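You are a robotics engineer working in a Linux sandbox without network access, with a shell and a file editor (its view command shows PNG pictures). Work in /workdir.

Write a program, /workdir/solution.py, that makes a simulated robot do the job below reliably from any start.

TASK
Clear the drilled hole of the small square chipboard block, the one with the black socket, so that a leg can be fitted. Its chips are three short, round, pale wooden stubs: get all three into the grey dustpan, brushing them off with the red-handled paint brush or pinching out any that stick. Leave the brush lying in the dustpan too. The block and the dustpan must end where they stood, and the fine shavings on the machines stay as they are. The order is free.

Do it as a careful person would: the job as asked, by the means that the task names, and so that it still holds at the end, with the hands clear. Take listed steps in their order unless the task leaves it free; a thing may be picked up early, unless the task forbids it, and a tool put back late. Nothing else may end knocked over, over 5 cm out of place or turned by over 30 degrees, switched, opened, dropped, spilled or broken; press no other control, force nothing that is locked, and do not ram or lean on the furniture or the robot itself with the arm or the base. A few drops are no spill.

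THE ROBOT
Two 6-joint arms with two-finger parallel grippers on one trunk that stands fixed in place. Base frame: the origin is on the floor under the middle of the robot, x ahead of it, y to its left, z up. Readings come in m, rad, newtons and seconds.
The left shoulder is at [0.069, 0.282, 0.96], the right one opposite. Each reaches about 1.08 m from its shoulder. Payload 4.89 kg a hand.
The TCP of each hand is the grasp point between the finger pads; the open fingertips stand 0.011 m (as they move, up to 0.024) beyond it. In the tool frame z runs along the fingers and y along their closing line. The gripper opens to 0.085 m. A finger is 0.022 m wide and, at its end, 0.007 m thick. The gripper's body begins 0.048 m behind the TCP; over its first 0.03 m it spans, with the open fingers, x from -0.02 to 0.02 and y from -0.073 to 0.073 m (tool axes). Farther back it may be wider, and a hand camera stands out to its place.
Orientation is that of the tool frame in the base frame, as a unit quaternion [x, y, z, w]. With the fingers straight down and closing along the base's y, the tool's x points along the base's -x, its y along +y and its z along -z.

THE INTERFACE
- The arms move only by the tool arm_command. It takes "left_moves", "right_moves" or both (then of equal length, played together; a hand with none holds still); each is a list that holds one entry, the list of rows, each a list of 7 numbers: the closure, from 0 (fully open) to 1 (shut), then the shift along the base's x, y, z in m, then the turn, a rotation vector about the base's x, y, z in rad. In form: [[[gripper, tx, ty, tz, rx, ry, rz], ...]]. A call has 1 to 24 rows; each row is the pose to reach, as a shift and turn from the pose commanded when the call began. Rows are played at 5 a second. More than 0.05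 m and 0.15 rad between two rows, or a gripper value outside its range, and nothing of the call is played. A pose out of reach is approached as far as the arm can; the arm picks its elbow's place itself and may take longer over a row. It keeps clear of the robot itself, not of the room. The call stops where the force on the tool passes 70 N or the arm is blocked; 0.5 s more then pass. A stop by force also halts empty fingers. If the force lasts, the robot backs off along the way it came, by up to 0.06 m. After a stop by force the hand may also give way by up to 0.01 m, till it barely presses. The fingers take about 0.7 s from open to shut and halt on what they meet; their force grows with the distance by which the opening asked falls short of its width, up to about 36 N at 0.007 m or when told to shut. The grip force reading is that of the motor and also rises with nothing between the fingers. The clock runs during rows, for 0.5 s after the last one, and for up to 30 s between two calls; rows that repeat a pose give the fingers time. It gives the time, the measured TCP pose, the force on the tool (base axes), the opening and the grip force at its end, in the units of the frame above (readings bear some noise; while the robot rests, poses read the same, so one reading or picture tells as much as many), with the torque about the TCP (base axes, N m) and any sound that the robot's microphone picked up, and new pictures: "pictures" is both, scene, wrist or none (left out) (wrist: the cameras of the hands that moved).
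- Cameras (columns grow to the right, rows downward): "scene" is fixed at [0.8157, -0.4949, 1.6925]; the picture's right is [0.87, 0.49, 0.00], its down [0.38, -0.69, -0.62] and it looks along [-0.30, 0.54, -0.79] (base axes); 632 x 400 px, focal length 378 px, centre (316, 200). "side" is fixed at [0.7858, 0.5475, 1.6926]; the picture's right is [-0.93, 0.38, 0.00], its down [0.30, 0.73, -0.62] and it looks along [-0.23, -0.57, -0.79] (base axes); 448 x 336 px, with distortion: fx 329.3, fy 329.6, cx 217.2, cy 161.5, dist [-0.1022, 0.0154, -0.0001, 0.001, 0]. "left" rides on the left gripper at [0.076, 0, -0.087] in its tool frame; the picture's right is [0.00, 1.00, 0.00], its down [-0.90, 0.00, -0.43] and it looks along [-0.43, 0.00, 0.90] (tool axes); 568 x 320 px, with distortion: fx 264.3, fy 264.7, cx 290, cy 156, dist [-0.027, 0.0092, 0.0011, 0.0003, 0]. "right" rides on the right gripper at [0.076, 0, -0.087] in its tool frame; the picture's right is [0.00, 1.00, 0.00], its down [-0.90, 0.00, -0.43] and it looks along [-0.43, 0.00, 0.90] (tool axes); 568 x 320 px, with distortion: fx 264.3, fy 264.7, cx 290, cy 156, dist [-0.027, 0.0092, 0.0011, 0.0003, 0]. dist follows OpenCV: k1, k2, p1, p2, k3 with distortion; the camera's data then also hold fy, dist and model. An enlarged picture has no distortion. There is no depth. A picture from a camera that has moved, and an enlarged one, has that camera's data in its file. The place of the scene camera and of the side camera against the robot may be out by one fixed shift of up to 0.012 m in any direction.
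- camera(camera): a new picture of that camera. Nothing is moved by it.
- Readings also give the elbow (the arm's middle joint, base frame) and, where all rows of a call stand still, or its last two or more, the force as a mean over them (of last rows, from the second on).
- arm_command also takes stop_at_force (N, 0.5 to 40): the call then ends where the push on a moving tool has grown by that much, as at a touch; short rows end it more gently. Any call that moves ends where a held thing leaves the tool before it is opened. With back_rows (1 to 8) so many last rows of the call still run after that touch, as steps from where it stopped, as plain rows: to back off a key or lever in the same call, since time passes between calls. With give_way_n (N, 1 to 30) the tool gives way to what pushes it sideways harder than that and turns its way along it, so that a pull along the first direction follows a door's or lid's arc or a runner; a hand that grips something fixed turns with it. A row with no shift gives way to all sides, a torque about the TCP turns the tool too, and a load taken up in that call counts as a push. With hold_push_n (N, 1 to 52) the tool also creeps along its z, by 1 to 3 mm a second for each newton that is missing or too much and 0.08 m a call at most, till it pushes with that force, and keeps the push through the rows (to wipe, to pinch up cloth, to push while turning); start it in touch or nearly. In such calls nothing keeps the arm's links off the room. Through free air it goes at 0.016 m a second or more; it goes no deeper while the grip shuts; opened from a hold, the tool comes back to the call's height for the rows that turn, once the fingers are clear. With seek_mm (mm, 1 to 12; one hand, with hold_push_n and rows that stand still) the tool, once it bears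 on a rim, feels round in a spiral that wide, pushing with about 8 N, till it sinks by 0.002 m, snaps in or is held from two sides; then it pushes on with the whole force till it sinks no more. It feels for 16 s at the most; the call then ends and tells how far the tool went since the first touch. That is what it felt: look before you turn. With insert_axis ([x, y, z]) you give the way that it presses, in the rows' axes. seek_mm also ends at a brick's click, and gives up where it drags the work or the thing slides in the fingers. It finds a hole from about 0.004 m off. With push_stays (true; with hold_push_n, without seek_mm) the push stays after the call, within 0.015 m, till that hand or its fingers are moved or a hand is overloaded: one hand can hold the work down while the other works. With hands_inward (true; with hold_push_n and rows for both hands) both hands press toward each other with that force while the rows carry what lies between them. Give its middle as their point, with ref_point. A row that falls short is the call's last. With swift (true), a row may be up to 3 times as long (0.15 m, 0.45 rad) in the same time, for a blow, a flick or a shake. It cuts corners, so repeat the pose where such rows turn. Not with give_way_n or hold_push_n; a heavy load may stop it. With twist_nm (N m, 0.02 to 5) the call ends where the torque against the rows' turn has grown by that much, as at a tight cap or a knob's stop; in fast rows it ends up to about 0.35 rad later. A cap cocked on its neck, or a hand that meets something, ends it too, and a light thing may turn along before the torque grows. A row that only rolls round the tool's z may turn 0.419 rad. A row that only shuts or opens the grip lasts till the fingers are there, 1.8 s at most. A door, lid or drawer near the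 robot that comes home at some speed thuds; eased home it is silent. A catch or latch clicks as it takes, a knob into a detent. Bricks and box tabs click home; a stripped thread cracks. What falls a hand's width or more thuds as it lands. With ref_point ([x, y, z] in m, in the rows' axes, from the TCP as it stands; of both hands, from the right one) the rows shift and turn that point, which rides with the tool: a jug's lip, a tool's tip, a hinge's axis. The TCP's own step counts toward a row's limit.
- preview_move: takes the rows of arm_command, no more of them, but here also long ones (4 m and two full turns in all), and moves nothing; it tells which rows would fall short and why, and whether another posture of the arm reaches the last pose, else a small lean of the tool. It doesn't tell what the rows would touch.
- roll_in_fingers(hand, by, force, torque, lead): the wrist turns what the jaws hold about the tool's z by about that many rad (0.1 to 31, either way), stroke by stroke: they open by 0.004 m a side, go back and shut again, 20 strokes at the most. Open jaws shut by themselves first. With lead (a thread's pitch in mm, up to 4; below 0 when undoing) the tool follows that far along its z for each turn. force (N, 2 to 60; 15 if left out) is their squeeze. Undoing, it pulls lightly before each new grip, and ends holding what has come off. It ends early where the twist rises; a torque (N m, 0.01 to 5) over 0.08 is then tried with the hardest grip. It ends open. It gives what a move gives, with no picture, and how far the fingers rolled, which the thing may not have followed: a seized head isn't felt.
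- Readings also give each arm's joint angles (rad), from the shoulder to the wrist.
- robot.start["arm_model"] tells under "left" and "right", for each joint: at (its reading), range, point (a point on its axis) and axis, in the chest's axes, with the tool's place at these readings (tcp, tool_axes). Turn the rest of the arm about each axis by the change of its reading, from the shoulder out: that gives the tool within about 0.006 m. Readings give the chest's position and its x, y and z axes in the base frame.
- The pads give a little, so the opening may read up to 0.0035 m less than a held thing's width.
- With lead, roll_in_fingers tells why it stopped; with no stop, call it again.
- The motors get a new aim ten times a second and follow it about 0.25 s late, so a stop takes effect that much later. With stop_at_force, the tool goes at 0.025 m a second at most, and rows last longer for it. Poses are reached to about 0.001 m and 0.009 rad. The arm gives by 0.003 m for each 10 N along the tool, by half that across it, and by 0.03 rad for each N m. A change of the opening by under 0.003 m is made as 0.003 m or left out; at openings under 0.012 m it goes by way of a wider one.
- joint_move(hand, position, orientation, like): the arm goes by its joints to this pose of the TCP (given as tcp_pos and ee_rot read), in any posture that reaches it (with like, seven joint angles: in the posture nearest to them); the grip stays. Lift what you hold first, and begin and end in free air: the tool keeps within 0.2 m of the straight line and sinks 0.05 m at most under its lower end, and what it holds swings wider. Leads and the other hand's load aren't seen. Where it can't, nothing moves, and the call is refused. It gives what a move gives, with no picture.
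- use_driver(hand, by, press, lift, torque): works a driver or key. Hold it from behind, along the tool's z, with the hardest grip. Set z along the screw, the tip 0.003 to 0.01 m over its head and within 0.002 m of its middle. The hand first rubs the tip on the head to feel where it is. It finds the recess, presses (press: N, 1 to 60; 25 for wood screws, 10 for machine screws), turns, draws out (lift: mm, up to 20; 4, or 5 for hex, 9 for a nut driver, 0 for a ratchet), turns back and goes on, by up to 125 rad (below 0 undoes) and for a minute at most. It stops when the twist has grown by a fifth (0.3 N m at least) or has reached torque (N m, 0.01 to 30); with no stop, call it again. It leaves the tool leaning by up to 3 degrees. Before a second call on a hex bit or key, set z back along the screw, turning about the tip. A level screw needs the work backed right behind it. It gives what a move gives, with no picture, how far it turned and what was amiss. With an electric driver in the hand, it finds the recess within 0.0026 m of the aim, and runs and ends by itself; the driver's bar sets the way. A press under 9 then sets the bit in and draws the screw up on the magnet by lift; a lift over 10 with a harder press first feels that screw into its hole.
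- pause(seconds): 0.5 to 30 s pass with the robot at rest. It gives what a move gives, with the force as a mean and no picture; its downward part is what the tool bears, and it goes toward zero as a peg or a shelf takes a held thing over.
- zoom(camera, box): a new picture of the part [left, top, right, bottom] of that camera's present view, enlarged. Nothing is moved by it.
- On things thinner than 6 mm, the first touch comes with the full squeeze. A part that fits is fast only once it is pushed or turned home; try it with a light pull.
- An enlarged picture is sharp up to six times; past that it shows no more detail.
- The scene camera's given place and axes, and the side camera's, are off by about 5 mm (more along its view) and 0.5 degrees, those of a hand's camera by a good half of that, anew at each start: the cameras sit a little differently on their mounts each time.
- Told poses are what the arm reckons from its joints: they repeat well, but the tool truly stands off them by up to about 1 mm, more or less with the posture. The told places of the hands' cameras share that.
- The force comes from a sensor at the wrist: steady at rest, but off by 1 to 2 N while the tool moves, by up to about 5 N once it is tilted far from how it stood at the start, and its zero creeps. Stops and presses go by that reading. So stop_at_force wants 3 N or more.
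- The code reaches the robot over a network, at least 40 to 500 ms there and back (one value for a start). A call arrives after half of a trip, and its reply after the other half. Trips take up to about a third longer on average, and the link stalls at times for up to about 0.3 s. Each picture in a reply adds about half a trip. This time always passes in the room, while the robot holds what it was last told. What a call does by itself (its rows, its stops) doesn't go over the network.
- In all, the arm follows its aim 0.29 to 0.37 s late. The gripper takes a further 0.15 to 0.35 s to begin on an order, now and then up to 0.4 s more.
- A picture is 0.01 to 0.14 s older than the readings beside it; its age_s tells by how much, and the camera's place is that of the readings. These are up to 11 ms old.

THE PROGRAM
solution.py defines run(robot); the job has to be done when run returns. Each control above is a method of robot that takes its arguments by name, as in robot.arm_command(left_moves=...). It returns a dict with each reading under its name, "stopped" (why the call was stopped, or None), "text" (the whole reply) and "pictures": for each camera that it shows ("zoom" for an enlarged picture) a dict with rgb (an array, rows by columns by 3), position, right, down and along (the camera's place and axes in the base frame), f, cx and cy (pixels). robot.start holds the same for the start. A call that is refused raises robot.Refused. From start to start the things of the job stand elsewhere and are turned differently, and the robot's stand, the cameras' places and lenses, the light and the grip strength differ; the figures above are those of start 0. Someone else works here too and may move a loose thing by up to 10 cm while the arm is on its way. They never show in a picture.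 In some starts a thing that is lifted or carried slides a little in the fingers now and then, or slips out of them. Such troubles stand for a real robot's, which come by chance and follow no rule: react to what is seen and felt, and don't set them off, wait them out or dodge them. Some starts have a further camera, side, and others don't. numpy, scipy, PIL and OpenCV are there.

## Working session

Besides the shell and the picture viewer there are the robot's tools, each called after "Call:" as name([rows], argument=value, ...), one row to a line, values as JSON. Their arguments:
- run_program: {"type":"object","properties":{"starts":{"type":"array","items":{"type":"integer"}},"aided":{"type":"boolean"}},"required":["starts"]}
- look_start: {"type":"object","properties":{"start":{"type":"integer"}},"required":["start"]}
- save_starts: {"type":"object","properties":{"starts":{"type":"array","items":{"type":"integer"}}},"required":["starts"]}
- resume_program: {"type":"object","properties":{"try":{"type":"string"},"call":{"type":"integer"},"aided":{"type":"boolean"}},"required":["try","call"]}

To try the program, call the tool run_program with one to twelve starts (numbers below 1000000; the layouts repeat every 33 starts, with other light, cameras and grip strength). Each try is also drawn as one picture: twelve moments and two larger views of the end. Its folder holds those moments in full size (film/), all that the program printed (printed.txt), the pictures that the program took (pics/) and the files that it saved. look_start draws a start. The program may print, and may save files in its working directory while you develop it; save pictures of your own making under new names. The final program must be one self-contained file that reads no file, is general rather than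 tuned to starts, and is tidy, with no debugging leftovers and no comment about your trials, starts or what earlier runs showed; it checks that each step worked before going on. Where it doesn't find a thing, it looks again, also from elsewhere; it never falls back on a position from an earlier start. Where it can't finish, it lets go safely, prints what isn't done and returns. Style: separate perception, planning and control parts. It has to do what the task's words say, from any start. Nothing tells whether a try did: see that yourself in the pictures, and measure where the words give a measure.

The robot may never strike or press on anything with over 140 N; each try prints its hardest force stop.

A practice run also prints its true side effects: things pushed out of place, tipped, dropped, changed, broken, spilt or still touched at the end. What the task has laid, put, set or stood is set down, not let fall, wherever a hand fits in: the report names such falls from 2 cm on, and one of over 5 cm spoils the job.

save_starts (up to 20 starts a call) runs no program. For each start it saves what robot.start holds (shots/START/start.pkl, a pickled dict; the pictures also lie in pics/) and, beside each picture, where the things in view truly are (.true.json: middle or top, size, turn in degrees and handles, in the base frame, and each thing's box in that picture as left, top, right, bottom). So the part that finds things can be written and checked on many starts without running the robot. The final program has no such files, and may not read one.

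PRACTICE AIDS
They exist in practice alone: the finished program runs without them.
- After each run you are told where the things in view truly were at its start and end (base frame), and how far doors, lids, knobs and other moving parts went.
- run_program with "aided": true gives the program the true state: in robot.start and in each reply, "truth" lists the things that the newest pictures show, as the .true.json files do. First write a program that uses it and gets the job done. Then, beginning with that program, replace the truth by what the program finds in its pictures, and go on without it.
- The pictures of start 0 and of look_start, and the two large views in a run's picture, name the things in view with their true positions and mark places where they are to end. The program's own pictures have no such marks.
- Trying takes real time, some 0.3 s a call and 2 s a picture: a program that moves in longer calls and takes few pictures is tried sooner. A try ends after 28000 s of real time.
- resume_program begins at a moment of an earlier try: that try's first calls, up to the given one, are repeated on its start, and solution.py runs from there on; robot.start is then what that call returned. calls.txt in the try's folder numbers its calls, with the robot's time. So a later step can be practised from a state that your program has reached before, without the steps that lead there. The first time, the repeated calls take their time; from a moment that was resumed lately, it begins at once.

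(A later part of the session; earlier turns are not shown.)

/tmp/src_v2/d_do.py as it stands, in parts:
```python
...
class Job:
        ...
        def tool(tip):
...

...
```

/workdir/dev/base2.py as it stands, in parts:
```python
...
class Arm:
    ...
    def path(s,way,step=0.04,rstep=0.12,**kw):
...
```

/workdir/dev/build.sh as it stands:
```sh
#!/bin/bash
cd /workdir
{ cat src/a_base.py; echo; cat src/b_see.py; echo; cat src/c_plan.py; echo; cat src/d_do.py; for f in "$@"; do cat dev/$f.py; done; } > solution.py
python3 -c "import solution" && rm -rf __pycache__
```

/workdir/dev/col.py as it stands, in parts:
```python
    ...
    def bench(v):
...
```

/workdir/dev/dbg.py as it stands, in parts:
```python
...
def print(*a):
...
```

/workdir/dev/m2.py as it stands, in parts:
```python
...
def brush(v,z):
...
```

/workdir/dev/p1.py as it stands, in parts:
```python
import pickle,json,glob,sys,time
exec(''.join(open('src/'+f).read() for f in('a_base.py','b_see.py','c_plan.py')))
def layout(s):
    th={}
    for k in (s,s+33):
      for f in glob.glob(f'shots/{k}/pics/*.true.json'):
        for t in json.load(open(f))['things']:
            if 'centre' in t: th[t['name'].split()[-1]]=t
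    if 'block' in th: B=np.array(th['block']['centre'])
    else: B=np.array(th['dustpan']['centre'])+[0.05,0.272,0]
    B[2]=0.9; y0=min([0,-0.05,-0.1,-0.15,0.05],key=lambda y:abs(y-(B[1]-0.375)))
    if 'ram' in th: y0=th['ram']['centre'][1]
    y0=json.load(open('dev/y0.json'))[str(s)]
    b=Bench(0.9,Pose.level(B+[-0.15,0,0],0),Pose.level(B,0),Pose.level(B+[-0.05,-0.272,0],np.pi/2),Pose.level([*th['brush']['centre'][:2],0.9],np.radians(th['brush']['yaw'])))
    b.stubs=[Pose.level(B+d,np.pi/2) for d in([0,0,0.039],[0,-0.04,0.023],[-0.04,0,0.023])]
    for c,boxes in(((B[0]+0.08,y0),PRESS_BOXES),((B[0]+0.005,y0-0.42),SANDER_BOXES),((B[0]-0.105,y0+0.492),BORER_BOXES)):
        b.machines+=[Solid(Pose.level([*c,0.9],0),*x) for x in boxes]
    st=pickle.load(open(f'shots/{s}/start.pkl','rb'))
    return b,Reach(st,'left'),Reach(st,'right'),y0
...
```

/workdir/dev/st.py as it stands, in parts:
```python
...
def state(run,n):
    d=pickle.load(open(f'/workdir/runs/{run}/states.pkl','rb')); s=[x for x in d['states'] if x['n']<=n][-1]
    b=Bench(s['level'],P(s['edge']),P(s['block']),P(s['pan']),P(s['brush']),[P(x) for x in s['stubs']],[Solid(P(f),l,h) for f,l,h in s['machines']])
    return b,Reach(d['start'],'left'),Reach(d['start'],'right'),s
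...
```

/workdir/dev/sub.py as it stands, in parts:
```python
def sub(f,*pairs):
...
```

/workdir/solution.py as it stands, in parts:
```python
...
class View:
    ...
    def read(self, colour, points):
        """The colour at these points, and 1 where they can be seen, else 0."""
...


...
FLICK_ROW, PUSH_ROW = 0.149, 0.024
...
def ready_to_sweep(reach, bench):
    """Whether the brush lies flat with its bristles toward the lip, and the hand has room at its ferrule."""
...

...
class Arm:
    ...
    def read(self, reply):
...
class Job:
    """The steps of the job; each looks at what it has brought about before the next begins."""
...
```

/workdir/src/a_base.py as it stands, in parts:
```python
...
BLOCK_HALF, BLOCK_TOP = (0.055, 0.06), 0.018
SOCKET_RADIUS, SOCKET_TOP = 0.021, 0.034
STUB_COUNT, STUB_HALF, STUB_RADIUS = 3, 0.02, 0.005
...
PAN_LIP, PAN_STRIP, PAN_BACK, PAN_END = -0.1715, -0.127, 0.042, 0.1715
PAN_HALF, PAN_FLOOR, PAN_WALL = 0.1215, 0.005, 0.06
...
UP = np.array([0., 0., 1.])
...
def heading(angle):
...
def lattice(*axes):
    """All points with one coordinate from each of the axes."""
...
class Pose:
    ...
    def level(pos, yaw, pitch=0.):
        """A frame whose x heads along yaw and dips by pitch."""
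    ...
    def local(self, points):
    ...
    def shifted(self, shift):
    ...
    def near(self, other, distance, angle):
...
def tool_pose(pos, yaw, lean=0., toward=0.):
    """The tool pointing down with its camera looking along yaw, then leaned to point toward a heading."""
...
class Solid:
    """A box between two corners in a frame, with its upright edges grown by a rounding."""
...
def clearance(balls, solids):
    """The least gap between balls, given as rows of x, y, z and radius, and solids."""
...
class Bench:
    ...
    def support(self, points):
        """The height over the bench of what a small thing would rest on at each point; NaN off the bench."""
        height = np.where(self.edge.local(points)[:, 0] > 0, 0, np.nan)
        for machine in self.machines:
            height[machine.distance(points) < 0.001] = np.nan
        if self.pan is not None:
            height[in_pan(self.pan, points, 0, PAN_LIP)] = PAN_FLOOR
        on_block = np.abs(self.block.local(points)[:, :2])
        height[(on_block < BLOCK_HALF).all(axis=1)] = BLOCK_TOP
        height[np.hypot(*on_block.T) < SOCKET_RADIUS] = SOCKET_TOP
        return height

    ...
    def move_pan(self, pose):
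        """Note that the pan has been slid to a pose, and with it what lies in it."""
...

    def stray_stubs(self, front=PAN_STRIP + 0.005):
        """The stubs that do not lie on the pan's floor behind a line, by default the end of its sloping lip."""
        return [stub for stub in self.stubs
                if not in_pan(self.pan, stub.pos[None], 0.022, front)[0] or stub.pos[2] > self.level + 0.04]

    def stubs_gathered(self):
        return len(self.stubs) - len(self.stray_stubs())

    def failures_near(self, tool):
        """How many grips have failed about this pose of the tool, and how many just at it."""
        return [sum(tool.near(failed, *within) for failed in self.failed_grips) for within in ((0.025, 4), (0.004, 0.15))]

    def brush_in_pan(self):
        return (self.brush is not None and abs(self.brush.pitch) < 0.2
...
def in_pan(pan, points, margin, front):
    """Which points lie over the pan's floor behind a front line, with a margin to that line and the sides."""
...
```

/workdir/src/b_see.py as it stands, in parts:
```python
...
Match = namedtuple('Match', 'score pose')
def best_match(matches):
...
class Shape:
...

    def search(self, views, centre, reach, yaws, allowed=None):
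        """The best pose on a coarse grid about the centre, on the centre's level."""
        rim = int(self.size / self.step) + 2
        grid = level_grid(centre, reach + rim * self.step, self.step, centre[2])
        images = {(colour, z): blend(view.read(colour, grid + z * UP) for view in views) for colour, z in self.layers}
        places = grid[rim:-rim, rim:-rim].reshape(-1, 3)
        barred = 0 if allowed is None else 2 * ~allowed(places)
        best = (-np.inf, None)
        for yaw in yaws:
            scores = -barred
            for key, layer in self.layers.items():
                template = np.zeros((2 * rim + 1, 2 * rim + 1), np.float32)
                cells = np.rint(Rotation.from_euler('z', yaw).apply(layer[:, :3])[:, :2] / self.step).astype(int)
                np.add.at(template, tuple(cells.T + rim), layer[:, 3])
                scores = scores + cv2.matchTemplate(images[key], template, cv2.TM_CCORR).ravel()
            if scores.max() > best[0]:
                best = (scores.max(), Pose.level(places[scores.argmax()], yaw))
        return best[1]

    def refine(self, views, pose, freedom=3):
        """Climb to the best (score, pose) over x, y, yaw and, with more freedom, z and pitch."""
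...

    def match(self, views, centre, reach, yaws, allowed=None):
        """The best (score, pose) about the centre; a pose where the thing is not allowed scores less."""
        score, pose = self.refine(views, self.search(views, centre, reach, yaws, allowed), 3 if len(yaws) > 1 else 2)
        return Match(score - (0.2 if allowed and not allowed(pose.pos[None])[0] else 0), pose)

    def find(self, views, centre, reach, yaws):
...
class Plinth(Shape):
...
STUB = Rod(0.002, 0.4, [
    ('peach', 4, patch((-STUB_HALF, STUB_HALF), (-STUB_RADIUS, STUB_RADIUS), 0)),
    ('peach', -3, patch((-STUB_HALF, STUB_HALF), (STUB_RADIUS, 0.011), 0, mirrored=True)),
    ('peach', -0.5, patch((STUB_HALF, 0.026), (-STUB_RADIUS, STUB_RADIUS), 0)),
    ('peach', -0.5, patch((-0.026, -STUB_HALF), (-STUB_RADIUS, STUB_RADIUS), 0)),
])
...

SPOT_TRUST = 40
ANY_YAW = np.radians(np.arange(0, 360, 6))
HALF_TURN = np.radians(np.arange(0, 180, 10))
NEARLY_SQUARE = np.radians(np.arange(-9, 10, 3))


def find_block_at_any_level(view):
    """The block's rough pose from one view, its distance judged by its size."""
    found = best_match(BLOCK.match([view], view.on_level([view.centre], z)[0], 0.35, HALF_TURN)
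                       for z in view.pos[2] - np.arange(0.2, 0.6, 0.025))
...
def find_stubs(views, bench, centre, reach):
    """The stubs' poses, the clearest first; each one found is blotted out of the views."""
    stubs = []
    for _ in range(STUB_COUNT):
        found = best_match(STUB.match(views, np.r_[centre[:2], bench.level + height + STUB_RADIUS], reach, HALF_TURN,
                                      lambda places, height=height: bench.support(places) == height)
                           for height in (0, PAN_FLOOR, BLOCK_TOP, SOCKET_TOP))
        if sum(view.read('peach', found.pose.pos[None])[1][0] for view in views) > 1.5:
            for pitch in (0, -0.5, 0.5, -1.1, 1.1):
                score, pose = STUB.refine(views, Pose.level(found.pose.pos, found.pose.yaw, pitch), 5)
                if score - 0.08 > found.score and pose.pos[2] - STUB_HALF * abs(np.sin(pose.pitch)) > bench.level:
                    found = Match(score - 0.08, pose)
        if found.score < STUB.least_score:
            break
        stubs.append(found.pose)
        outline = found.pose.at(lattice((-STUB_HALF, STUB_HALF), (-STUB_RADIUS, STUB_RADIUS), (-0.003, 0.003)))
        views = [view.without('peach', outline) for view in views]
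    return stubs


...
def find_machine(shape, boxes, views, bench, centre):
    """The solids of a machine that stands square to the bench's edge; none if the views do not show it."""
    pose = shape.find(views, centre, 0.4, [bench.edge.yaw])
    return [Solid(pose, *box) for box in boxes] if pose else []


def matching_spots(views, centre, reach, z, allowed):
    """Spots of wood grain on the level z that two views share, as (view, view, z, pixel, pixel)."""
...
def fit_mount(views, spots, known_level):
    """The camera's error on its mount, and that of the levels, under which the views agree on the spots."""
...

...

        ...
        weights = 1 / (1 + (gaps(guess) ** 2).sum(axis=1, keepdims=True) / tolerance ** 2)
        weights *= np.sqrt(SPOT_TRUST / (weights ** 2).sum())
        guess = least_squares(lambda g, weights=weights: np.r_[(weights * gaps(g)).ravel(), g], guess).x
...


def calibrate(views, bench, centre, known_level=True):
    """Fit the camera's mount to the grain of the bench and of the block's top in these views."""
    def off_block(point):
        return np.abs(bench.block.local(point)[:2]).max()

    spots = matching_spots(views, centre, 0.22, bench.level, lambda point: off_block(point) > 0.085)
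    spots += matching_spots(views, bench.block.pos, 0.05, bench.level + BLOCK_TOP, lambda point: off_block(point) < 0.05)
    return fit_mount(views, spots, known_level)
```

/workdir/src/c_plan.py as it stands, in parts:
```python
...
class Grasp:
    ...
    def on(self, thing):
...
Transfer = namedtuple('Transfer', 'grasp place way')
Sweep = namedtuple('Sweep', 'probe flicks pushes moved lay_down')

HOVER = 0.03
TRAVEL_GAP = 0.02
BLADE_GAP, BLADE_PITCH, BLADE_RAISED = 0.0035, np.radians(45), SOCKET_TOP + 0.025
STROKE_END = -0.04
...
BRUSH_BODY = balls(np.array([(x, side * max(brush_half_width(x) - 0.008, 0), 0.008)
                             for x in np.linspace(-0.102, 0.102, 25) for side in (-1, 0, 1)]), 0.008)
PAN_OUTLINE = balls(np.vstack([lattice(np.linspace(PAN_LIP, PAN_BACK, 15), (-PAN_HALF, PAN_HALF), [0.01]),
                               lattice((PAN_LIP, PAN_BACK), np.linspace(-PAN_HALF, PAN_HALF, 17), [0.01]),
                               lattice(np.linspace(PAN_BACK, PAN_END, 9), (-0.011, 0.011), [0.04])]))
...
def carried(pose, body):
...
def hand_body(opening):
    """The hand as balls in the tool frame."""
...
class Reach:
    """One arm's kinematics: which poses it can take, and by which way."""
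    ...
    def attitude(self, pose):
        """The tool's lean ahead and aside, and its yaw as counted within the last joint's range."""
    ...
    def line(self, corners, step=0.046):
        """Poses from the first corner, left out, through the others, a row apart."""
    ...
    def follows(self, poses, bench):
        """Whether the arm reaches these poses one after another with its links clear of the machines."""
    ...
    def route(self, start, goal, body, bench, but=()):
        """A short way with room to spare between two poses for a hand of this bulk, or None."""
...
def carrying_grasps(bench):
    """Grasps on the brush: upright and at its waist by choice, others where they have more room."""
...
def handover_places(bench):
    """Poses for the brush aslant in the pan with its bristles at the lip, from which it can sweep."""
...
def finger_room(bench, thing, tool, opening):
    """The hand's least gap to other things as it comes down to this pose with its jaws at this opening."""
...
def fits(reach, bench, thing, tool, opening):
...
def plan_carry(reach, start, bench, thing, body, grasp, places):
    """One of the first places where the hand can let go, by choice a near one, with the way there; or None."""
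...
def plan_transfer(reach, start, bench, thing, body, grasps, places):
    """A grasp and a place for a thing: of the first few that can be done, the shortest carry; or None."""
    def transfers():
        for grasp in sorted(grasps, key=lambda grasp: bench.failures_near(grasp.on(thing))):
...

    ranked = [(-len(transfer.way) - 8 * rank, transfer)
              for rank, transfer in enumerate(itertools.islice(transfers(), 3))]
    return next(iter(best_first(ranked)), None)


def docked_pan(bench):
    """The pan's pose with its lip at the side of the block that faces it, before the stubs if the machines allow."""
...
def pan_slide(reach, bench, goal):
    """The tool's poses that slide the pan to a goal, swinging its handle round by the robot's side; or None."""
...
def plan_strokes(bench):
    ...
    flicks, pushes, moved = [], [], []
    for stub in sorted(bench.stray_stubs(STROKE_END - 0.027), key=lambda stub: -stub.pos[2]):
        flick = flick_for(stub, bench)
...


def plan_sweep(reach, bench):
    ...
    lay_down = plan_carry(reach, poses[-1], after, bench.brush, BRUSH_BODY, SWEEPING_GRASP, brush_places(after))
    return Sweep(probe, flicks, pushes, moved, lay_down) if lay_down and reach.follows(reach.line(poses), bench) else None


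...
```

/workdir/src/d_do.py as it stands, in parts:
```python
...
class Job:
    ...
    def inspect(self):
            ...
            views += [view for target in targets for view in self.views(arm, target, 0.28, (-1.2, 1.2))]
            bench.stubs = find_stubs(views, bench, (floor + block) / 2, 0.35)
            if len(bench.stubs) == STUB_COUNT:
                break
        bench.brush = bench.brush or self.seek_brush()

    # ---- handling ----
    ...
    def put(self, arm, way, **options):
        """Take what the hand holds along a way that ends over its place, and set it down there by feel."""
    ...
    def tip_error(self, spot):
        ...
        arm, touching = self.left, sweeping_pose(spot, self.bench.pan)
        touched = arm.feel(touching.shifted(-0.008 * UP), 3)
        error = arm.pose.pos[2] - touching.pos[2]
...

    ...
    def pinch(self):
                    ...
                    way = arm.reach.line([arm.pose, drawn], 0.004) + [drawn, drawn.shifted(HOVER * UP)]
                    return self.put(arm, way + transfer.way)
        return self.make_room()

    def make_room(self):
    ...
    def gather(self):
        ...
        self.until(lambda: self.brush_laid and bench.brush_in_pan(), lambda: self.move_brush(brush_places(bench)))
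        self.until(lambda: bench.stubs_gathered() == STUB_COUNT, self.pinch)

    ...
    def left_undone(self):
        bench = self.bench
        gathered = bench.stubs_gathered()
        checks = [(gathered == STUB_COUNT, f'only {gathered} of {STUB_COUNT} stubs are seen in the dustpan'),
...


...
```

```bash
cd /workdir; cp -r src /tmp/src_v3; cat dev/sub.py; python3 - <<'E'
import sys; sys.path.insert(0,'dev')
from sub import *
sub('a_base.py',
('''        """The height over the bench of what a small thing would rest on at each point; NaN off the bench."""
        height = np.where(self.edge.local(points)[:, 0] > 0, 0, np.nan)
''','''        """The height over the bench of what a small thing would rest on at each point; NaN where it cannot lie."""
        height = np.where(self.edge.local(points)[:, 0] > 0.012, 0, np.nan)
'''),
('''    def stray_stubs(self, front=PAN_STRIP + 0.005):
        """The stubs that do not lie on the pan's floor behind a line, by default the end of its sloping lip."""
        return [stub for stub in self.stubs
                if not in_pan(self.pan, stub.pos[None], 0.022, front)[0] or stub.pos[2] > self.level + 0.04]

    def stubs_gathered(self):
        return len(self.stubs) - len(self.stray_stubs())
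''','''    def stray_stubs(self, front=PAN_STRIP + STUB_HALF + 0.005):
        """The stubs that do not lie in the pan behind a line, by default one that keeps them off its sloping lip."""
        return [stub for stub in self.stubs
                if not in_pan(self.pan, stub.pos[None], 0.003, front)[0] or stub.pos[2] > self.level + 0.04]

    def gathered_stubs(self):
        strays = self.stray_stubs()
        return [stub for stub in self.stubs if stub not in strays]

    def note_stubs(self, seen):
        """Note the stubs now seen; one that lay in the pan and is seen nowhere lies hidden there."""
        before, self.stubs = self.gathered_stubs(), seen
        hidden = min(len(before) - len(self.gathered_stubs()), STUB_COUNT - len(seen))
        before.sort(key=lambda stub: -min((np.linalg.norm(stub.pos - other.pos) for other in seen), default=0))
        self.stubs = seen + before[:max(hidden, 0)]
'''),
('''        return [sum(tool.near(failed, *within) for failed in self.failed_grips) for within in ((0.025, 4), (0.004, 0.15))]
''','''        return [sum(tool.near(failed, *within) for failed in self.failed_grips)
                for within in ((0.025, np.pi), (0.004, 0.15))]
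'''))
sub('b_see.py',
('''    def search(self, views, centre, reach, yaws, allowed=None):
''','''    def search(self, views, centre, reach, yaws, misfit=None):
'''),
('''        barred = 0 if allowed is None else 2 * ~allowed(places)
''','''        barred = 0 if misfit is None else 2 * (misfit(places) > 0)
'''),
('''    def match(self, views, centre, reach, yaws, allowed=None):
        """The best (score, pose) about the centre; a pose where the thing is not allowed scores less."""
        score, pose = self.refine(views, self.search(views, centre, reach, yaws, allowed), 3 if len(yaws) > 1 else 2)
        return Match(score - (0.2 if allowed and not allowed(pose.pos[None])[0] else 0), pose)
''','''    def match(self, views, centre, reach, yaws, misfit=None):
        """The best (score, pose) about the centre; misfit tells how much less each place is to score."""
        score, pose = self.refine(views, self.search(views, centre, reach, yaws, misfit), 3 if len(yaws) > 1 else 2)
        return Match(score - (misfit(pose.pos[None])[0] if misfit else 0), pose)
'''),
('''    stubs = []
    for _ in range(STUB_COUNT):
        found = best_match(STUB.match(views, np.r_[centre[:2], bench.level + height + STUB_RADIUS], reach, HALF_TURN,
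                                      lambda places, height=height: bench.support(places) == height)
                           for height in (0, PAN_FLOOR, BLOCK_TOP, SOCKET_TOP))
''','''    def misfit(places):
        gap = np.abs(places[:, 2] - STUB_RADIUS - bench.level - bench.support(places))
        return np.select([np.isnan(gap), gap > 0.001], [2, 0.2])

    stubs = []
    for _ in range(STUB_COUNT):
        found = best_match(STUB.match(views, np.r_[centre[:2], bench.level + z + STUB_RADIUS], reach, HALF_TURN, misfit)
                           for z in (0, PAN_FLOOR, BLOCK_TOP, SOCKET_TOP))
'''),
('''

SPOT_TRUST = 40
ANY_YAW''','''
ANY_YAW'''),
('''NEARLY_SQUARE = np.radians(np.arange(-9, 10, 3))
''','''NEARLY_SQUARE = np.radians(np.arange(-9, 10, 3))
# The spots of grain share their errors, so together they count as this many independent ones.
INDEPENDENT_SPOTS = 40
# The tall parts of a machine are taken as this much wider, for the error in its place.
MACHINE_SLACK = 0.008
'''),
('np.sqrt(SPOT_TRUST /','np.sqrt(INDEPENDENT_SPOTS /'),
('''    return [Solid(pose, *box) for box in boxes] if pose else []
''','''    return [Solid(pose, low, high, MACHINE_SLACK * (high[2] > 0.05)) for low, high in boxes] if pose else []
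'''),
('''    def off_block(point):
        return np.abs(bench.block.local(point)[:2]).max()

    spots = matching_spots(views, centre, 0.22, bench.level, lambda point: off_block(point) > 0.085)
    spots += matching_spots(views, bench.block.pos, 0.05, bench.level + BLOCK_TOP, lambda point: off_block(point) < 0.05)
''','''    def from_block(spot):
        return np.abs(bench.block.local(spot)[:2]).max()

    spots = matching_spots(views, centre, 0.22, bench.level, lambda spot: from_block(spot) > 0.085)
    spots += matching_spots(views, bench.block.pos, 0.05, bench.level + BLOCK_TOP, lambda spot: from_block(spot) < 0.05)
'''))
sub('c_plan.py',
('bench.stray_stubs(STROKE_END - 0.027)','bench.stray_stubs(STROKE_END - 0.008)'),
("Sweep = namedtuple('Sweep', 'probe flicks pushes moved lay_down')","Sweep = namedtuple('Sweep', 'probe flicks pushes lay_down')"),
('''    return Sweep(probe, flicks, pushes, moved, lay_down) if lay_down and reach.follows(reach.line(poses), bench) else None
''','''    return Sweep(probe, flicks, pushes, lay_down) if lay_down and reach.follows(reach.line(poses), bench) else None
'''))
sub('d_do.py',
('''            bench.stubs = find_stubs(views, bench, (floor + block) / 2, 0.35)
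            if len(bench.stubs) == STUB_COUNT:
                break
''','''            stubs = find_stubs(views, bench, (floor + block) / 2, 0.35)
            if len(stubs) == STUB_COUNT:
                break
        bench.note_stubs(stubs)
'''),
('touching.shifted(-0.008 * UP), 3','touching.shifted(-0.012 * UP), 3'),
('''                    return self.put(arm, way + transfer.way)
''','''                    self.put(arm, way + transfer.way)
                    return bench.stubs.append(transfer.place)
'''),
('bench.stubs_gathered() == STUB_COUNT','len(bench.gathered_stubs()) == STUB_COUNT'),
('gathered = bench.stubs_gathered()','gathered = len(bench.gathered_stubs())'))
E
sed -i 's/b.machines+=\[Solid(Pose.level(\[\*c,0.9\],0),\*x) for x in boxes\]/b.machines+=[Solid(Pose.level([*c,0.9],0),l,h,MACHINE_SLACK*(h[2]>0.05)) for l,h in boxes]/' dev/p1.py
sed -i 's/\[Solid(P(f),l,h) for f,l,h/[Solid(P(f),l,h,MACHINE_SLACK*(h[2]>0.05)) for f,l,h/' dev/st.py
nproc; (python3 dev/p1.py $(seq 0 10) > /tmp/p1a & python3 dev/p1.py $(seq 11 21) > /tmp/p1b & python3 dev/p1.py $(seq 22 32) > /tmp/p1c; wait); cat /tmp/p1[abc] | sed -e 's/probe.*lay/lay/' | cut -c1-140
```

```text
def sub(f,*pairs):
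    f=f if '/' in f else '/workdir/src/'+f; s=open(f).read()
    for a,b in pairs:
        assert s.count(a)==1,(f,a,s.count(a))
        s=s.replace(a,b)
    open(f,'w').write(s)
def between(f,a,b,new):
    f=f if '/' in f else '/workdir/src/'+f; s=open(f).read(); assert s.count(a)==1,(a,s.count(a)); i=s.index(a); j=s.index(b,i) if b else len(s)
    open(f,'w').write(s[:i]+new+s[j:])
2
0 True True True room 82 x-35 yaw -45 n4 way 10 top 91; lay [-88.  14.] -130 way 10 in 28 push [9, 9] 1.8 1.5
1 True True True room 16 x-30 yaw -135 n4 way 11 top 93; lay [-66.  -0.] 130 way 12 in 16 push [9, 9] 2.3 1.6
2 True True True room 15 x41 yaw -135 n4 way 31 top 260; lay [-66.  -0.] 130 way 12 in 16 push [9, 9] 4.0 1.9
3 True True True room 16 x-40 yaw -45 n4 way 10 top 93; lay [-66. -14.] 130 way 12 in 28 push [9, 9] 2.0 1.6
4 True True True room 15 x86 yaw -135 n4 way 13 top 119; lay [-66.  -0.] 130 way 12 in 16 push [9, 9] 2.4 1.5
5 True True True room 13 x86 yaw -135 n4 way 10 top 119; lay [-66.  -0.] 130 way 12 in 16 push [9, 9] 3.0 1.7
6 True True True room 27 x75 yaw -35 n4 way 31 top 88; lay [-66.  -0.] 130 way 12 in 28 push [9, 9] 2.1 1.7
7 True True True room 17 x-30 yaw -45 n4 way 12 top 93; lay [-66.  -0.] 130 way 12 in 28 push [9, 9] 1.9 1.6
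8 True True True room 34 x-30 yaw -135 n4 way 10 top 63; lay [-66.  -0.] 130 way 12 in 16 push [9, 9] 1.9 1.8
9 True True True room 27 x-35 yaw -135 n4 way 18 top 91; lay [-88.  14.] -130 way 10 in 15 push [9, 9] 2.2 1.4
10 True True True room 50 x-35 yaw -45 n4 way 10 top 91; lay [-88.  14.] -130 way 10 in 28 push [9, 9] 1.6 1.5
11 True True True room 71 x-35 yaw -135 n4 way 6 top 61; lay [-88.  14.] -130 way 10 in 15 push [9, 9] 1.4 1.8
12 True True True room 15 x-75 yaw -135 n4 way 15 top 180; lay [-66.  -0.] 130 way 12 in 16 push [9, 9] 2.6 1.8
13 True True True room 13 x48 yaw -135 n4 way 13 top 119; lay [-66.  -0.] 130 way 12 in 16 push [9, 9] 4.6 1.7
14 True True True room 14 x71 yaw -135 n4 way 39 top 260; lay [-66.  -0.] 130 way 12 in 16 push [9, 9] 2.7 1.5
15 True True True room 14 x-35 yaw -45 n4 way 12 top 91; lay [-66.  -0.] 130 way 12 in 28 push [9, 9] 1.9 1.8
16 True True True room 44 x-35 yaw -45 n4 way 9 top 91; lay [-66.  -0.] 130 way 12 in 28 push [9, 9] 1.8 1.5
17 True True False room 13 x-88 yaw 40 n78 way 11 top 121; lay [-88.  14.] -130 way 10 in 15 push [9, 9] 4.0 1.5
18 True True True room 23 x75 yaw -45 n4 way 12 top 88; lay [-66.  -0.] 130 way 12 in 28 push [9, 9] 3.5 1.6
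19 True True True room 18 x-30 yaw -135 n4 way 14 top 123; lay [-66.  -0.] 130 way 12 in 16 push [9, 9] 3.7 1.5
20 True True True room 14 x-40 yaw -45 n4 way 10 top 93; lay [-66.  -0.] 130 way 12 in 28 push [9, 9] 1.7 1.3
21 True True True room 14 x-35 yaw -45 n4 way 9 top 91; lay [-66.  -0.] 130 way 12 in 28 push [9, 9] 1.1 1.0
22 True True True room 18 x-44 yaw -45 n4 way 9 top 93; lay [-66.  -0.] 130 way 12 in 28 push [9, 9] 2.4 1.6
23 True True True room 20 x-35 yaw -135 n4 way 19 top 261; lay [-66.  -0.] 130 way 12 in 16 push [9, 9] 2.4 1.3
24 True True True room 97 x-35 yaw -45 n4 way 8 top 91; lay [-88.  14.] -130 way 10 in 28 push [9, 9] 2.1 1.7
25 True True True room 21 x-35 yaw -45 n4 way 9 top 91; lay [-66.  -0.] 130 way 12 in 28 push [9, 9] 3.7 1.6
26 True True True room 38 x-35 yaw -135 n4 way 12 top 91; lay [-66.  -0.] 130 way 12 in 16 push [9, 9] 2.6 1.4
27 True True True room 36 x79 yaw -135 n4 way 11 top 120; lay [-66.  -0.] 130 way 12 in 16 push [9, 9] 2.0 1.7
28 True True True room 71 x-35 yaw -45 n4 way 9 top 91; lay [-66.  -0.] 130 way 12 in 28 push [9, 9] 1.8 1.6
29 True True True room 18 x-30 yaw -135 n4 way 12 top 123; lay [-66.  -0.] 130 way 12 in 16 push [9, 9] 3.8 1.6
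30 True True True room 18 x-35 yaw -45 n4 way 11 top 91; lay [-66.  -0.] 130 way 12 in 28 push [9, 9] 2.2 1.6
31 True True True room 10 x-30 yaw -135 n4 way 16 top 183; lay [-77.  -0.] 130 way 12 in 16 push [9, 9] 2.7 1.6
32 True True True room 66 x-35 yaw -45 n4 way 9 top 91; lay [-66.  -0.] 130 way 12 in 28 push [9, 9] 1.7 1.0
```

```bash
cd /workdir; sed -i 's/^TRAVEL_GAP = 0.02$/TRAVEL_GAP = 0.012/' src/c_plan.py; (python3 dev/p1.py 2 6 12 > /tmp/p1a & python3 dev/p1.py 14 17 23 31 > /tmp/p1b ; wait); cat /tmp/p1[ab] | sed -e 's/probe.*lay/lay/' | cut -c1-140
cat > /tmp/t.py <<'E'
import sys; sys.path.insert(0,'dev')
from p1 import *
b,L,R,y0=layout(17); home=b.pan; d=docked_pan(b); b.move_pan(d); print(d.pos,home.pos)
_f=Reach.follows
def f(self,poses,bench):
    r=_f(self,poses,bench); print('follows',r); return r
Reach.follows=f
_c=clearance
print(pan_slide(L,b,home) is not None)
solids = replace(b, pan=None, stubs=[], brush=None).solids()
first,last=[(p.yaw)%(2*np.pi) for p in (d,home)]
swing = [Pose.level(0.062 * heading(yaw), yaw) for yaw in np.linspace(first, last, 27)]
pivots = (d.pos + home.pos) / 2 + lattice(np.linspace(-0.08, 0.08, 21), np.linspace(-0.06, 0.06, 7), [0])
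outline = np.vstack([carried(pose, PAN_OUTLINE) for pose in swing])
print(sorted([round(min(clearance(outline + np.r_[p, 0], solids), b.edge.local(p)[0] - 0.04),3) for p in pivots])[-10:], b.brush.pos, b.brush_in_pan())
E
python3 /tmp/t.py
```

```text
2 True True True room 15 x41 yaw -135 n4 way 17 top 180; lay [-66.  -0.] 130 way 12 in 16 push [9, 9] 2.4 1.0
6 True True True room 27 x75 yaw -35 n4 way 31 top 88; lay [-66.  -0.] 130 way 12 in 28 push [9, 9] 1.4 1.1
12 True True True room 15 x-75 yaw -135 n4 way 15 top 180; lay [-66.  -0.] 130 way 12 in 16 push [9, 9] 1.5 1.0
14 True True True room 14 x71 yaw -135 n4 way 39 top 260; lay [-66.  -0.] 130 way 12 in 16 push [9, 9] 1.8 1.0
17 True True False room 13 x-88 yaw 40 n78 way 11 top 121; lay [-88.  14.] -130 way 10 in 15 push [9, 9] 2.5 1.0
23 True True True room 20 x-35 yaw -135 n4 way 19 top 261; lay [-66.  -0.] 130 way 12 in 16 push [9, 9] 1.5 1.0
31 True True True room 10 x-30 yaw -135 n4 way 16 top 183; lay [-77.  -0.] 130 way 12 in 16 push [9, 9] 1.6 1.0
[0.74   0.1135 0.9   ] [0.72  0.078 0.9  ]
follows True
True
[np.float64(0.006), np.float64(0.007), np.float64(0.01), np.float64(0.011), np.float64(0.012), np.float64(0.013), np.float64(0.014), np.float64(0.014), np.float64(0.014), np.float64(0.016)] [ 0.885 -0.263  0.9  ] False
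```

```bash
cd /workdir; cat > /tmp/t.py <<'E'
import sys; sys.path.insert(0,'dev')
from p1 import *
for s in map(int,sys.argv[1:]):
    b,L,R,y0=layout(s); print('==',s,np.round(b.brush.pos*1e3),round(np.degrees(b.brush.yaw)))
    start=tool_pose([b.block.pos[0]-0.06,-0.27,1.22],0); n=0
    for k,g in enumerate(carrying_grasps(b)):
        above=g.on(b.brush).shifted(HOVER*UP)
        if not fits(R,b,b.brush,g.on(b.brush),g.opening): continue
        t=plan_carry(R,above,b,b.brush,BRUSH_BODY,g,handover_places(b))
        ok=R.route(start,above,hand_body(g.opening),b) is not None
        print(k,'x%.0f lean %.0f yaw %.0f open %.0f aside %.0f room %.0f'%(g.tool.pos[0]*1e3,np.degrees(np.arcsin(g.tool.rot.apply(UP)[0])),np.degrees(R.attitude(above)[2]),g.opening*1e3,g.aside*1e3,1e3*finger_room(b,b.brush,g.on(b.brush),g.opening)),ok,t and 'way %d top %.0f yaw %.0f'%(len(t.way),max(p.pos[2] for p in t.way)*1e3-900,np.degrees(t.place.yaw)))
        n+=1
        if n>9: break
E
python3 /tmp/t.py 14 23 17 6
```

```text
== 14 [ 898. -252.  900.] 33
6 x71 lean 15 yaw -147 open 74 aside 0 room 14 True way 39 top 260 yaw -135
14 x37 lean -0 yaw -147 open 84 aside 11 room 18 True way 32 top 118 yaw -135
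15 x71 lean 15 yaw -147 open 62 aside 0 room 19 True way 39 top 260 yaw -135
19 x33 lean 15 yaw -147 open 84 aside 11 room 15 True way 30 top 120 yaw -135
26 x71 lean 15 yaw -147 open 84 aside -11 room 17 True way 39 top 260 yaw -135
29 x67 lean 30 yaw -147 open 74 aside 0 room 11 True way 36 top 180 yaw -135
30 x37 lean 0 yaw 33 open 84 aside 11 room 12 True way 20 top 178 yaw -45
33 x33 lean 15 yaw -147 open 74 aside 0 room 7 True way 30 top 120 yaw -135
34 x67 lean 30 yaw 33 open 74 aside 0 room 10 True way 15 top 60 yaw -45
35 x71 lean 15 yaw 33 open 74 aside 0 room 9 True way 14 top 90 yaw -45
== 23 [ 792. -220.  900.] -165
0 x-35 lean 0 yaw -165 open 46 aside 0 room 20 True way 19 top 261 yaw -135
1 x-35 lean -0 yaw 15 open 46 aside 0 room 20 True way 11 top 121 yaw -135
2 x-30 lean -15 yaw -165 open 46 aside 0 room 23 True way 11 top 123 yaw -135
3 x-30 lean -15 yaw 15 open 46 aside 0 room 23 True way 11 top 123 yaw -135
6 x-26 lean -30 yaw -165 open 46 aside 0 room 24 True way 11 top 123 yaw -135
7 x-26 lean -30 yaw 15 open 46 aside 0 room 24 True way 11 top 123 yaw -135
8 x-22 lean -45 yaw -165 open 46 aside 0 room 25 True way 11 top 121 yaw -135
9 x-22 lean -45 yaw 15 open 46 aside 0 room 25 True way 11 top 121 yaw -135
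10 x-35 lean 0 yaw -165 open 34 aside 0 room 23 True way 19 top 261 yaw -135
11 x-35 lean -0 yaw 15 open 34 aside 0 room 23 True way 11 top 121 yaw -135
== 17 [ 885. -263.  900.] 2
0 x-88 lean 45 yaw 2 open 53 aside 0 room 13 True None
1 x-88 lean 45 yaw 2 open 41 aside 0 room 13 True None
2 x-88 lean 45 yaw 2 open 63 aside 11 room 15 True None
8 x-48 lean 45 yaw 2 open 46 aside 0 room 4 True None
10 x-48 lean 45 yaw 2 open 56 aside 11 room 8 True None
14 x26 lean 45 yaw 2 open 84 aside 11 room 10 True None
20 x-48 lean 45 yaw 2 open 34 aside 0 room 4 True None
== 6 [ 838. -126.  900.] -179
0 x75 lean 0 yaw 181 open 74 aside 0 room 27 True way 31 top 88 yaw -35
1 x75 lean -0 yaw 1 open 74 aside 0 room 27 True way 27 top 258 yaw -135
2 x79 lean -15 yaw 181 open 74 aside 0 room 27 True way 33 top 90 yaw -45
3 x79 lean -15 yaw 1 open 74 aside 0 room 27 True way 27 top 260 yaw -135
4 x71 lean 15 yaw 181 open 74 aside 0 room 18 True way 29 top 60 yaw -35
5 x71 lean 15 yaw 1 open 74 aside 0 room 21 True way 9 top 90 yaw -135
6 x83 lean -30 yaw 181 open 74 aside 0 room 29 True way 52 top 260 yaw -45
7 x83 lean -30 yaw 1 open 74 aside 0 room 29 True way 27 top 260 yaw -135
8 x86 lean -45 yaw 181 open 74 aside 0 room 30 True way 52 top 259 yaw -45
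9 x86 lean -45 yaw 1 open 74 aside 0 room 30 True way 27 top 259 yaw -135
```

```bash
cd /workdir; python3 - <<'E'
import sys; sys.path.insert(0,'dev')
from sub import *
sub('c_plan.py',
('''    """A grasp and a place for a thing: of the first few that can be done, the shortest carry; or None."""
''','''    """A grasp and a place for a thing: of the first that can be done, one with a short, low carry; or None."""
'''),
('''    ranked = [(-len(transfer.way) - 8 * rank, transfer)
              for rank, transfer in enumerate(itertools.islice(transfers(), 3))]
''','''    ranked = [(-len(transfer.way) - 40 * max(pose.pos[2] for pose in transfer.way) - 2 * rank, transfer)
              for rank, transfer in enumerate(itertools.islice(transfers(), 10))]
'''))
E
(python3 dev/p1.py $(seq 0 16) > /tmp/p1a & python3 dev/p1.py $(seq 17 32) > /tmp/p1b; wait); cat /tmp/p1[ab] | sed -e 's/;.* \([0-9.]* [0-9.]*\)$/ \1/' -e 's/True True True/ok/' | paste - - | cut -c1-160
```

```text
0 ok room 82 x-35 yaw -45 n4 way 8 top 61 1.4 1.1	1 ok room 16 x-30 yaw -135 n4 way 9 top 63 3.2 1.1
2 ok room 16 x41 yaw -135 n4 way 13 top 120 6.2 1.1	3 ok room 16 x-40 yaw -45 n4 way 10 top 93 2.7 1.2
4 ok room 15 x86 yaw -135 n4 way 13 top 119 3.4 1.1	5 ok room 13 x86 yaw -135 n4 way 8 top 89 3.7 1.1
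6 ok room 21 x71 yaw -135 n4 way 9 top 90 3.7 1.1	7 ok room 17 x-30 yaw -45 n4 way 12 top 93 3.2 1.1
8 ok room 34 x-30 yaw -135 n4 way 10 top 63 2.0 1.1	9 ok room 27 x-35 yaw -135 n4 way 18 top 91 3.4 1.1
10 ok room 50 x-35 yaw -45 n4 way 10 top 91 2.4 1.1	11 ok room 71 x-35 yaw -135 n4 way 6 top 61 1.2 1.1
12 ok room 17 x-40 yaw -135 n4 way 9 top 93 3.1 1.1	13 ok room 15 x86 yaw -135 n4 way 13 top 119 12.3 1.0
14 ok room 10 x67 yaw -45 n4 way 15 top 60 4.9 1.1	15 ok room 14 x-35 yaw -45 n4 way 12 top 91 3.6 1.1
16 ok room 44 x-35 yaw -45 n4 way 7 top 61 1.3 1.1	17 True True False room 13 x-88 yaw 40 n78 way 11 top 121 4.6 1.1
18 ok room 23 x75 yaw -45 n4 way 12 top 88 4.1 1.1	19 ok room 18 x-30 yaw -135 n4 way 14 top 123 4.5 1.1
20 ok room 14 x-40 yaw -45 n4 way 10 top 93 2.4 1.1	21 ok room 14 x-35 yaw -45 n4 way 9 top 91 2.3 1.1
22 ok room 18 x-44 yaw -45 n4 way 9 top 93 2.6 1.1	23 ok room 20 x-35 yaw -135 n4 way 11 top 121 3.3 1.1
24 ok room 97 x-35 yaw -45 n4 way 6 top 61 1.2 1.0	25 ok room 21 x-35 yaw -45 n4 way 9 top 91 2.8 1.1
26 ok room 38 x-35 yaw -135 n4 way 11 top 61 3.2 1.1	27 ok room 36 x79 yaw -135 n4 way 9 top 90 2.3 1.1
28 ok room 71 x-35 yaw -45 n4 way 9 top 91 2.5 1.1	29 ok room 18 x-30 yaw -135 n4 way 12 top 123 5.8 1.0
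30 ok room 18 x-35 yaw -45 n4 way 11 top 91 2.3 1.1	31 ok room 10 x-30 yaw -135 n4 way 16 top 183 1.7 1.1
32 ok room 66 x-35 yaw -45 n4 way 8 top 61 1.9 1.1	
```

```bash
cd /workdir; dev/build.sh; awk 'length>120{print FILENAME": "FNR": "length}' solution.py; python3 -m pyflakes solution.py 2>&1 | head; python3 - <<'E'
import ast,re,collections
s=open('solution.py').read(); t=ast.parse(s)
names=[]
for n in ast.walk(t):
    if isinstance(n,(ast.FunctionDef,ast.ClassDef)): names.append(n.name)
for n in t.body:
    if isinstance(n,ast.Assign):
        for x in ast.walk(n.targets[0]):
            if isinstance(x,ast.Name): names.append(x.id)
    if isinstance(n,(ast.Import,ast.ImportFrom)): names+=[a.asname or a.name for a in n.names]
print([n for n in set(names) if len(re.findall(r'\b'+n+r'\b',s))<2])
E
cat > dev/bore.py <<'E'

_ff = flick_for
_DID = []
_sw = Job.sweep
def _slow(self):
    global FLICK_ROW
    if _DID or not ready_to_sweep(self.left.reach, self.bench): return _sw(self)
    _DID.append(1); keep = FLICK_ROW
    def ff(stub, bench):
        p = _ff(stub, bench)
        if p is not None and stub.pos[2] > bench.level + 0.035:
            q = np.r_[stub.pos[:2], p[0][2]]
            return np.array([q - 0.04 * bench.pan.axis, q - 0.02 * bench.pan.axis, q + 0.003 * bench.pan.axis])
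        return p
    line = self.left.reach.line
    globals()['flick_for'] = ff
    self.left.reach.line = lambda c, step=0.046: line(c, 0.005 if step == FLICK_ROW and np.linalg.norm(c[0].pos - c[-1].pos) < 0.06 else step)
    try: return _sw(self)
    finally: globals()['flick_for'] = _ff; self.left.reach.line = line
Job.sweep = _slow
E
dev/build.sh dbg bore
```

```text
python3.13: No module named pyflakes
['run', '__mul__']
```

Call:
run_program(starts=[24,11,16], aided=true)

```text
start 24: the program ran to its end; ended at 318 s after 147 calls; force stops 0; side effects: none; picture: runs/029_start24/film.png
truly, at the start (base frame, m): wooden dowel middle [0.72, 0.316, 0.939], turned -90.0 degrees; dustpan top [0.67, 0.006, 0.905], turned -90.0 degrees; wooden dowel middle [0.72, 0.276, 0.923], turned -90.0 degrees; wooden dowel middle [0.68, 0.316, 0.923], turned -90.0 degrees; oil brush middle [0.68, -0.219, 0.908], turned -17.0 degrees; dustpan middle [0.67, 0.044, 0.932], turned -90.0 degrees; pine filler strip middle [0.615, -0.404, 0.909], turned -93.0 degrees; leg socket middle [0.72, 0.316, 0.925], slid to 0.0 (shut 0.0, open 0.012); leg block middle [0.72, 0.316, 0.909], turned -90.0 degrees; arbor press ram middle [0.93, -0.1, 1.102], slid to -0.0 (shut 0.0, open 0.068); arbor press lever middle [0.911, -0.154, 1.315], turned to -0.0 degrees (shut 0.0, open 70.0)
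truly, at the end (base frame, m): wooden dowel middle [0.668, 0.066, 0.908], turned 0.0 degrees; dustpan top [0.669, 0.006, 0.905], turned -90.0 degrees; wooden dowel middle [0.646, 0.024, 0.909], turned 135.0 degrees; wooden dowel middle [0.692, 0.026, 0.908], turned 97.0 degrees; oil brush middle [0.663, -0.042, 0.913], turned -37.0 degrees; pine filler strip middle [0.615, -0.404, 0.909], turned -93.0 degrees; leg socket middle [0.72, 0.316, 0.925], slid to 0.0 (shut 0.0, open 0.012); leg block middle [0.72, 0.316, 0.909], turned -90.0 degrees
truly, parts that move: leg socket slides from 0 (shut) to 12 (open) mm: 0 at the start, 0 to 0 on the way, 0 at the end; arbor press ram slides from 0 (shut) to 68 (open) mm: -0 at the start, -0 to -0 on the way, -0 at the end; arbor press lever turns from 0 (shut) to 70 (open) degrees: -0 at the start, -0 to -0 on the way, -0 at the end; hinge borer switch turns from 0 (shut) to 50 (open) degrees: -0 at the start, -0 to -0 on the way, -0 at the end; hinge borer lever turns from 0 (shut) to 45 (open) degrees: -0 at the start, -0 to -0 on the way, -0 at the end; cup bit turns from 0 (shut) to 360 (open) degrees: 0 at the start, 0 to 0 on the way, 0 at the end; hinge borer head slides from 0 (shut) to 75 (open) mm: -0 at the start, -0 to -0 on the way, -0 at the end; sanding disc turns from 0 (shut) to 360 (open) degrees: 0 at the start, 0 to 0 on the way, 0 at the end
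The stubs and the brush lie in the dustpan.

start 11: the program ran to its end; ended at 388 s after 179 calls; force stops 0; side effects: none; picture: runs/029_start11/film.png
truly, at the start (base frame, m): wooden dowel middle [0.77, 0.357, 0.939], turned -90.0 degrees; dustpan top [0.72, 0.047, 0.905], turned -90.0 degrees; wooden dowel middle [0.77, 0.317, 0.923], turned -90.0 degrees; wooden dowel middle [0.73, 0.357, 0.923], turned -90.0 degrees; oil brush middle [0.712, -0.182, 0.908], turned -146.0 degrees; dustpan middle [0.72, 0.085, 0.932], turned -90.0 degrees; leg socket middle [0.77, 0.357, 0.925], slid to 0.0 (shut 0.0, open 0.012); leg block middle [0.77, 0.357, 0.909], turned -90.0 degrees; pine filler strip middle [0.665, -0.363, 0.909], turned -93.0 degrees
truly, at the end (base frame, m): wooden dowel middle [0.657, 0.051, 0.909], turned 1.0 degrees; dustpan top [0.72, 0.049, 0.905], turned -90.0 degrees; wooden dowel middle [0.801, 0.025, 0.909], turned 47.0 degrees; wooden dowel middle [0.696, 0.083, 0.908], turned 1.0 degrees; oil brush middle [0.719, 0.022, 0.912], turned -140.0 degrees; pine filler strip middle [0.665, -0.363, 0.909], turned -93.0 degrees; leg socket middle [0.77, 0.357, 0.925], slid to 0.0 (shut 0.0, open 0.012); leg block middle [0.77, 0.357, 0.909], turned -90.0 degrees
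truly, parts that move: leg socket slides from 0 (shut) to 12 (open) mm: 0 at the start, 0 to 0 on the way, 0 at the end; hinge borer switch turns from 0 (shut) to 50 (open) degrees: -0 at the start, -0 to -0 on the way, -0 at the end; hinge borer head slides from 0 (shut) to 75 (open) mm: -0 at the start, -0 to -0 on the way, -0 at the end; hinge borer lever turns from 0 (shut) to 45 (open) degrees: -0 at the start, -0 to -0 on the way, -0 at the end; cup bit turns from 0 (shut) to 360 (open) degrees: 0 at the start, 0 to 0 on the way, 0 at the end; sanding disc turns from 0 (shut) to 360 (open) degrees: 0 at the start, 0 to 0 on the way, 0 at the end; arbor press lever turns from 0 (shut) to 70 (open) degrees: -0 at the start, -0 to -0 on the way, -0 at the end; arbor press ram slides from 0 (shut) to 68 (open) mm: -0 at the start, -0 to -0 on the way, -0 at the end
The stubs and the brush lie in the dustpan.

start 16: the program ran to its end; ended at 486 s after 209 calls; force stops 0; side effects: none; picture: runs/029_start16/film.png
truly, at the start (base frame, m): wooden dowel middle [0.82, 0.28, 0.939], turned -90.0 degrees; dustpan top [0.77, -0.03, 0.905], turned -90.0 degrees; wooden dowel middle [0.82, 0.24, 0.923], turned -90.0 degrees; wooden dowel middle [0.78, 0.28, 0.923], turned -90.0 degrees; oil brush middle [0.804, -0.233, 0.908], turned -3.0 degrees; leg socket middle [0.82, 0.28, 0.925], slid to 0.0 (shut 0.0, open 0.012); leg block middle [0.82, 0.28, 0.909], turned -90.0 degrees
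truly, at the end (base frame, m): wooden dowel middle [0.767, 0.008, 0.908], turned -89.0 degrees; dustpan top [0.768, -0.032, 0.905], turned -89.0 degrees; wooden dowel middle [0.692, -0.026, 0.909], turned -44.0 degrees; wooden dowel middle [0.733, 0.015, 0.908], turned 76.0 degrees; oil brush middle [0.773, -0.058, 0.912], turned -138.0 degrees
truly, parts that move: leg socket slides from 0 (shut) to 12 (open) mm: 0 at the start, 0 to 0 on the way, 0 at the end; hinge borer switch turns from 0 (shut) to 50 (open) degrees: -0 at the start, -0 to -0 on the way, -0 at the end; arbor press ram slides from 0 (shut) to 68 (open) mm: -0 at the start, -0 to -0 on the way, -0 at the end; cup bit turns from 0 (shut) to 360 (open) degrees: 0 at the start, 0 to 0 on the way, 0 at the end; sanding disc turns from 0 (shut) to 360 (open) degrees: 0 at the start, 0 to 0 on the way, 0 at the end; arbor press lever turns from 0 (shut) to 70 (open) degrees: -0 at the start, -0 to -0 on the way, -0 at the end
Setback: no stub can be pinched.
Setback: no stub can be pinched.
The stubs and the brush lie in the dustpan.
```

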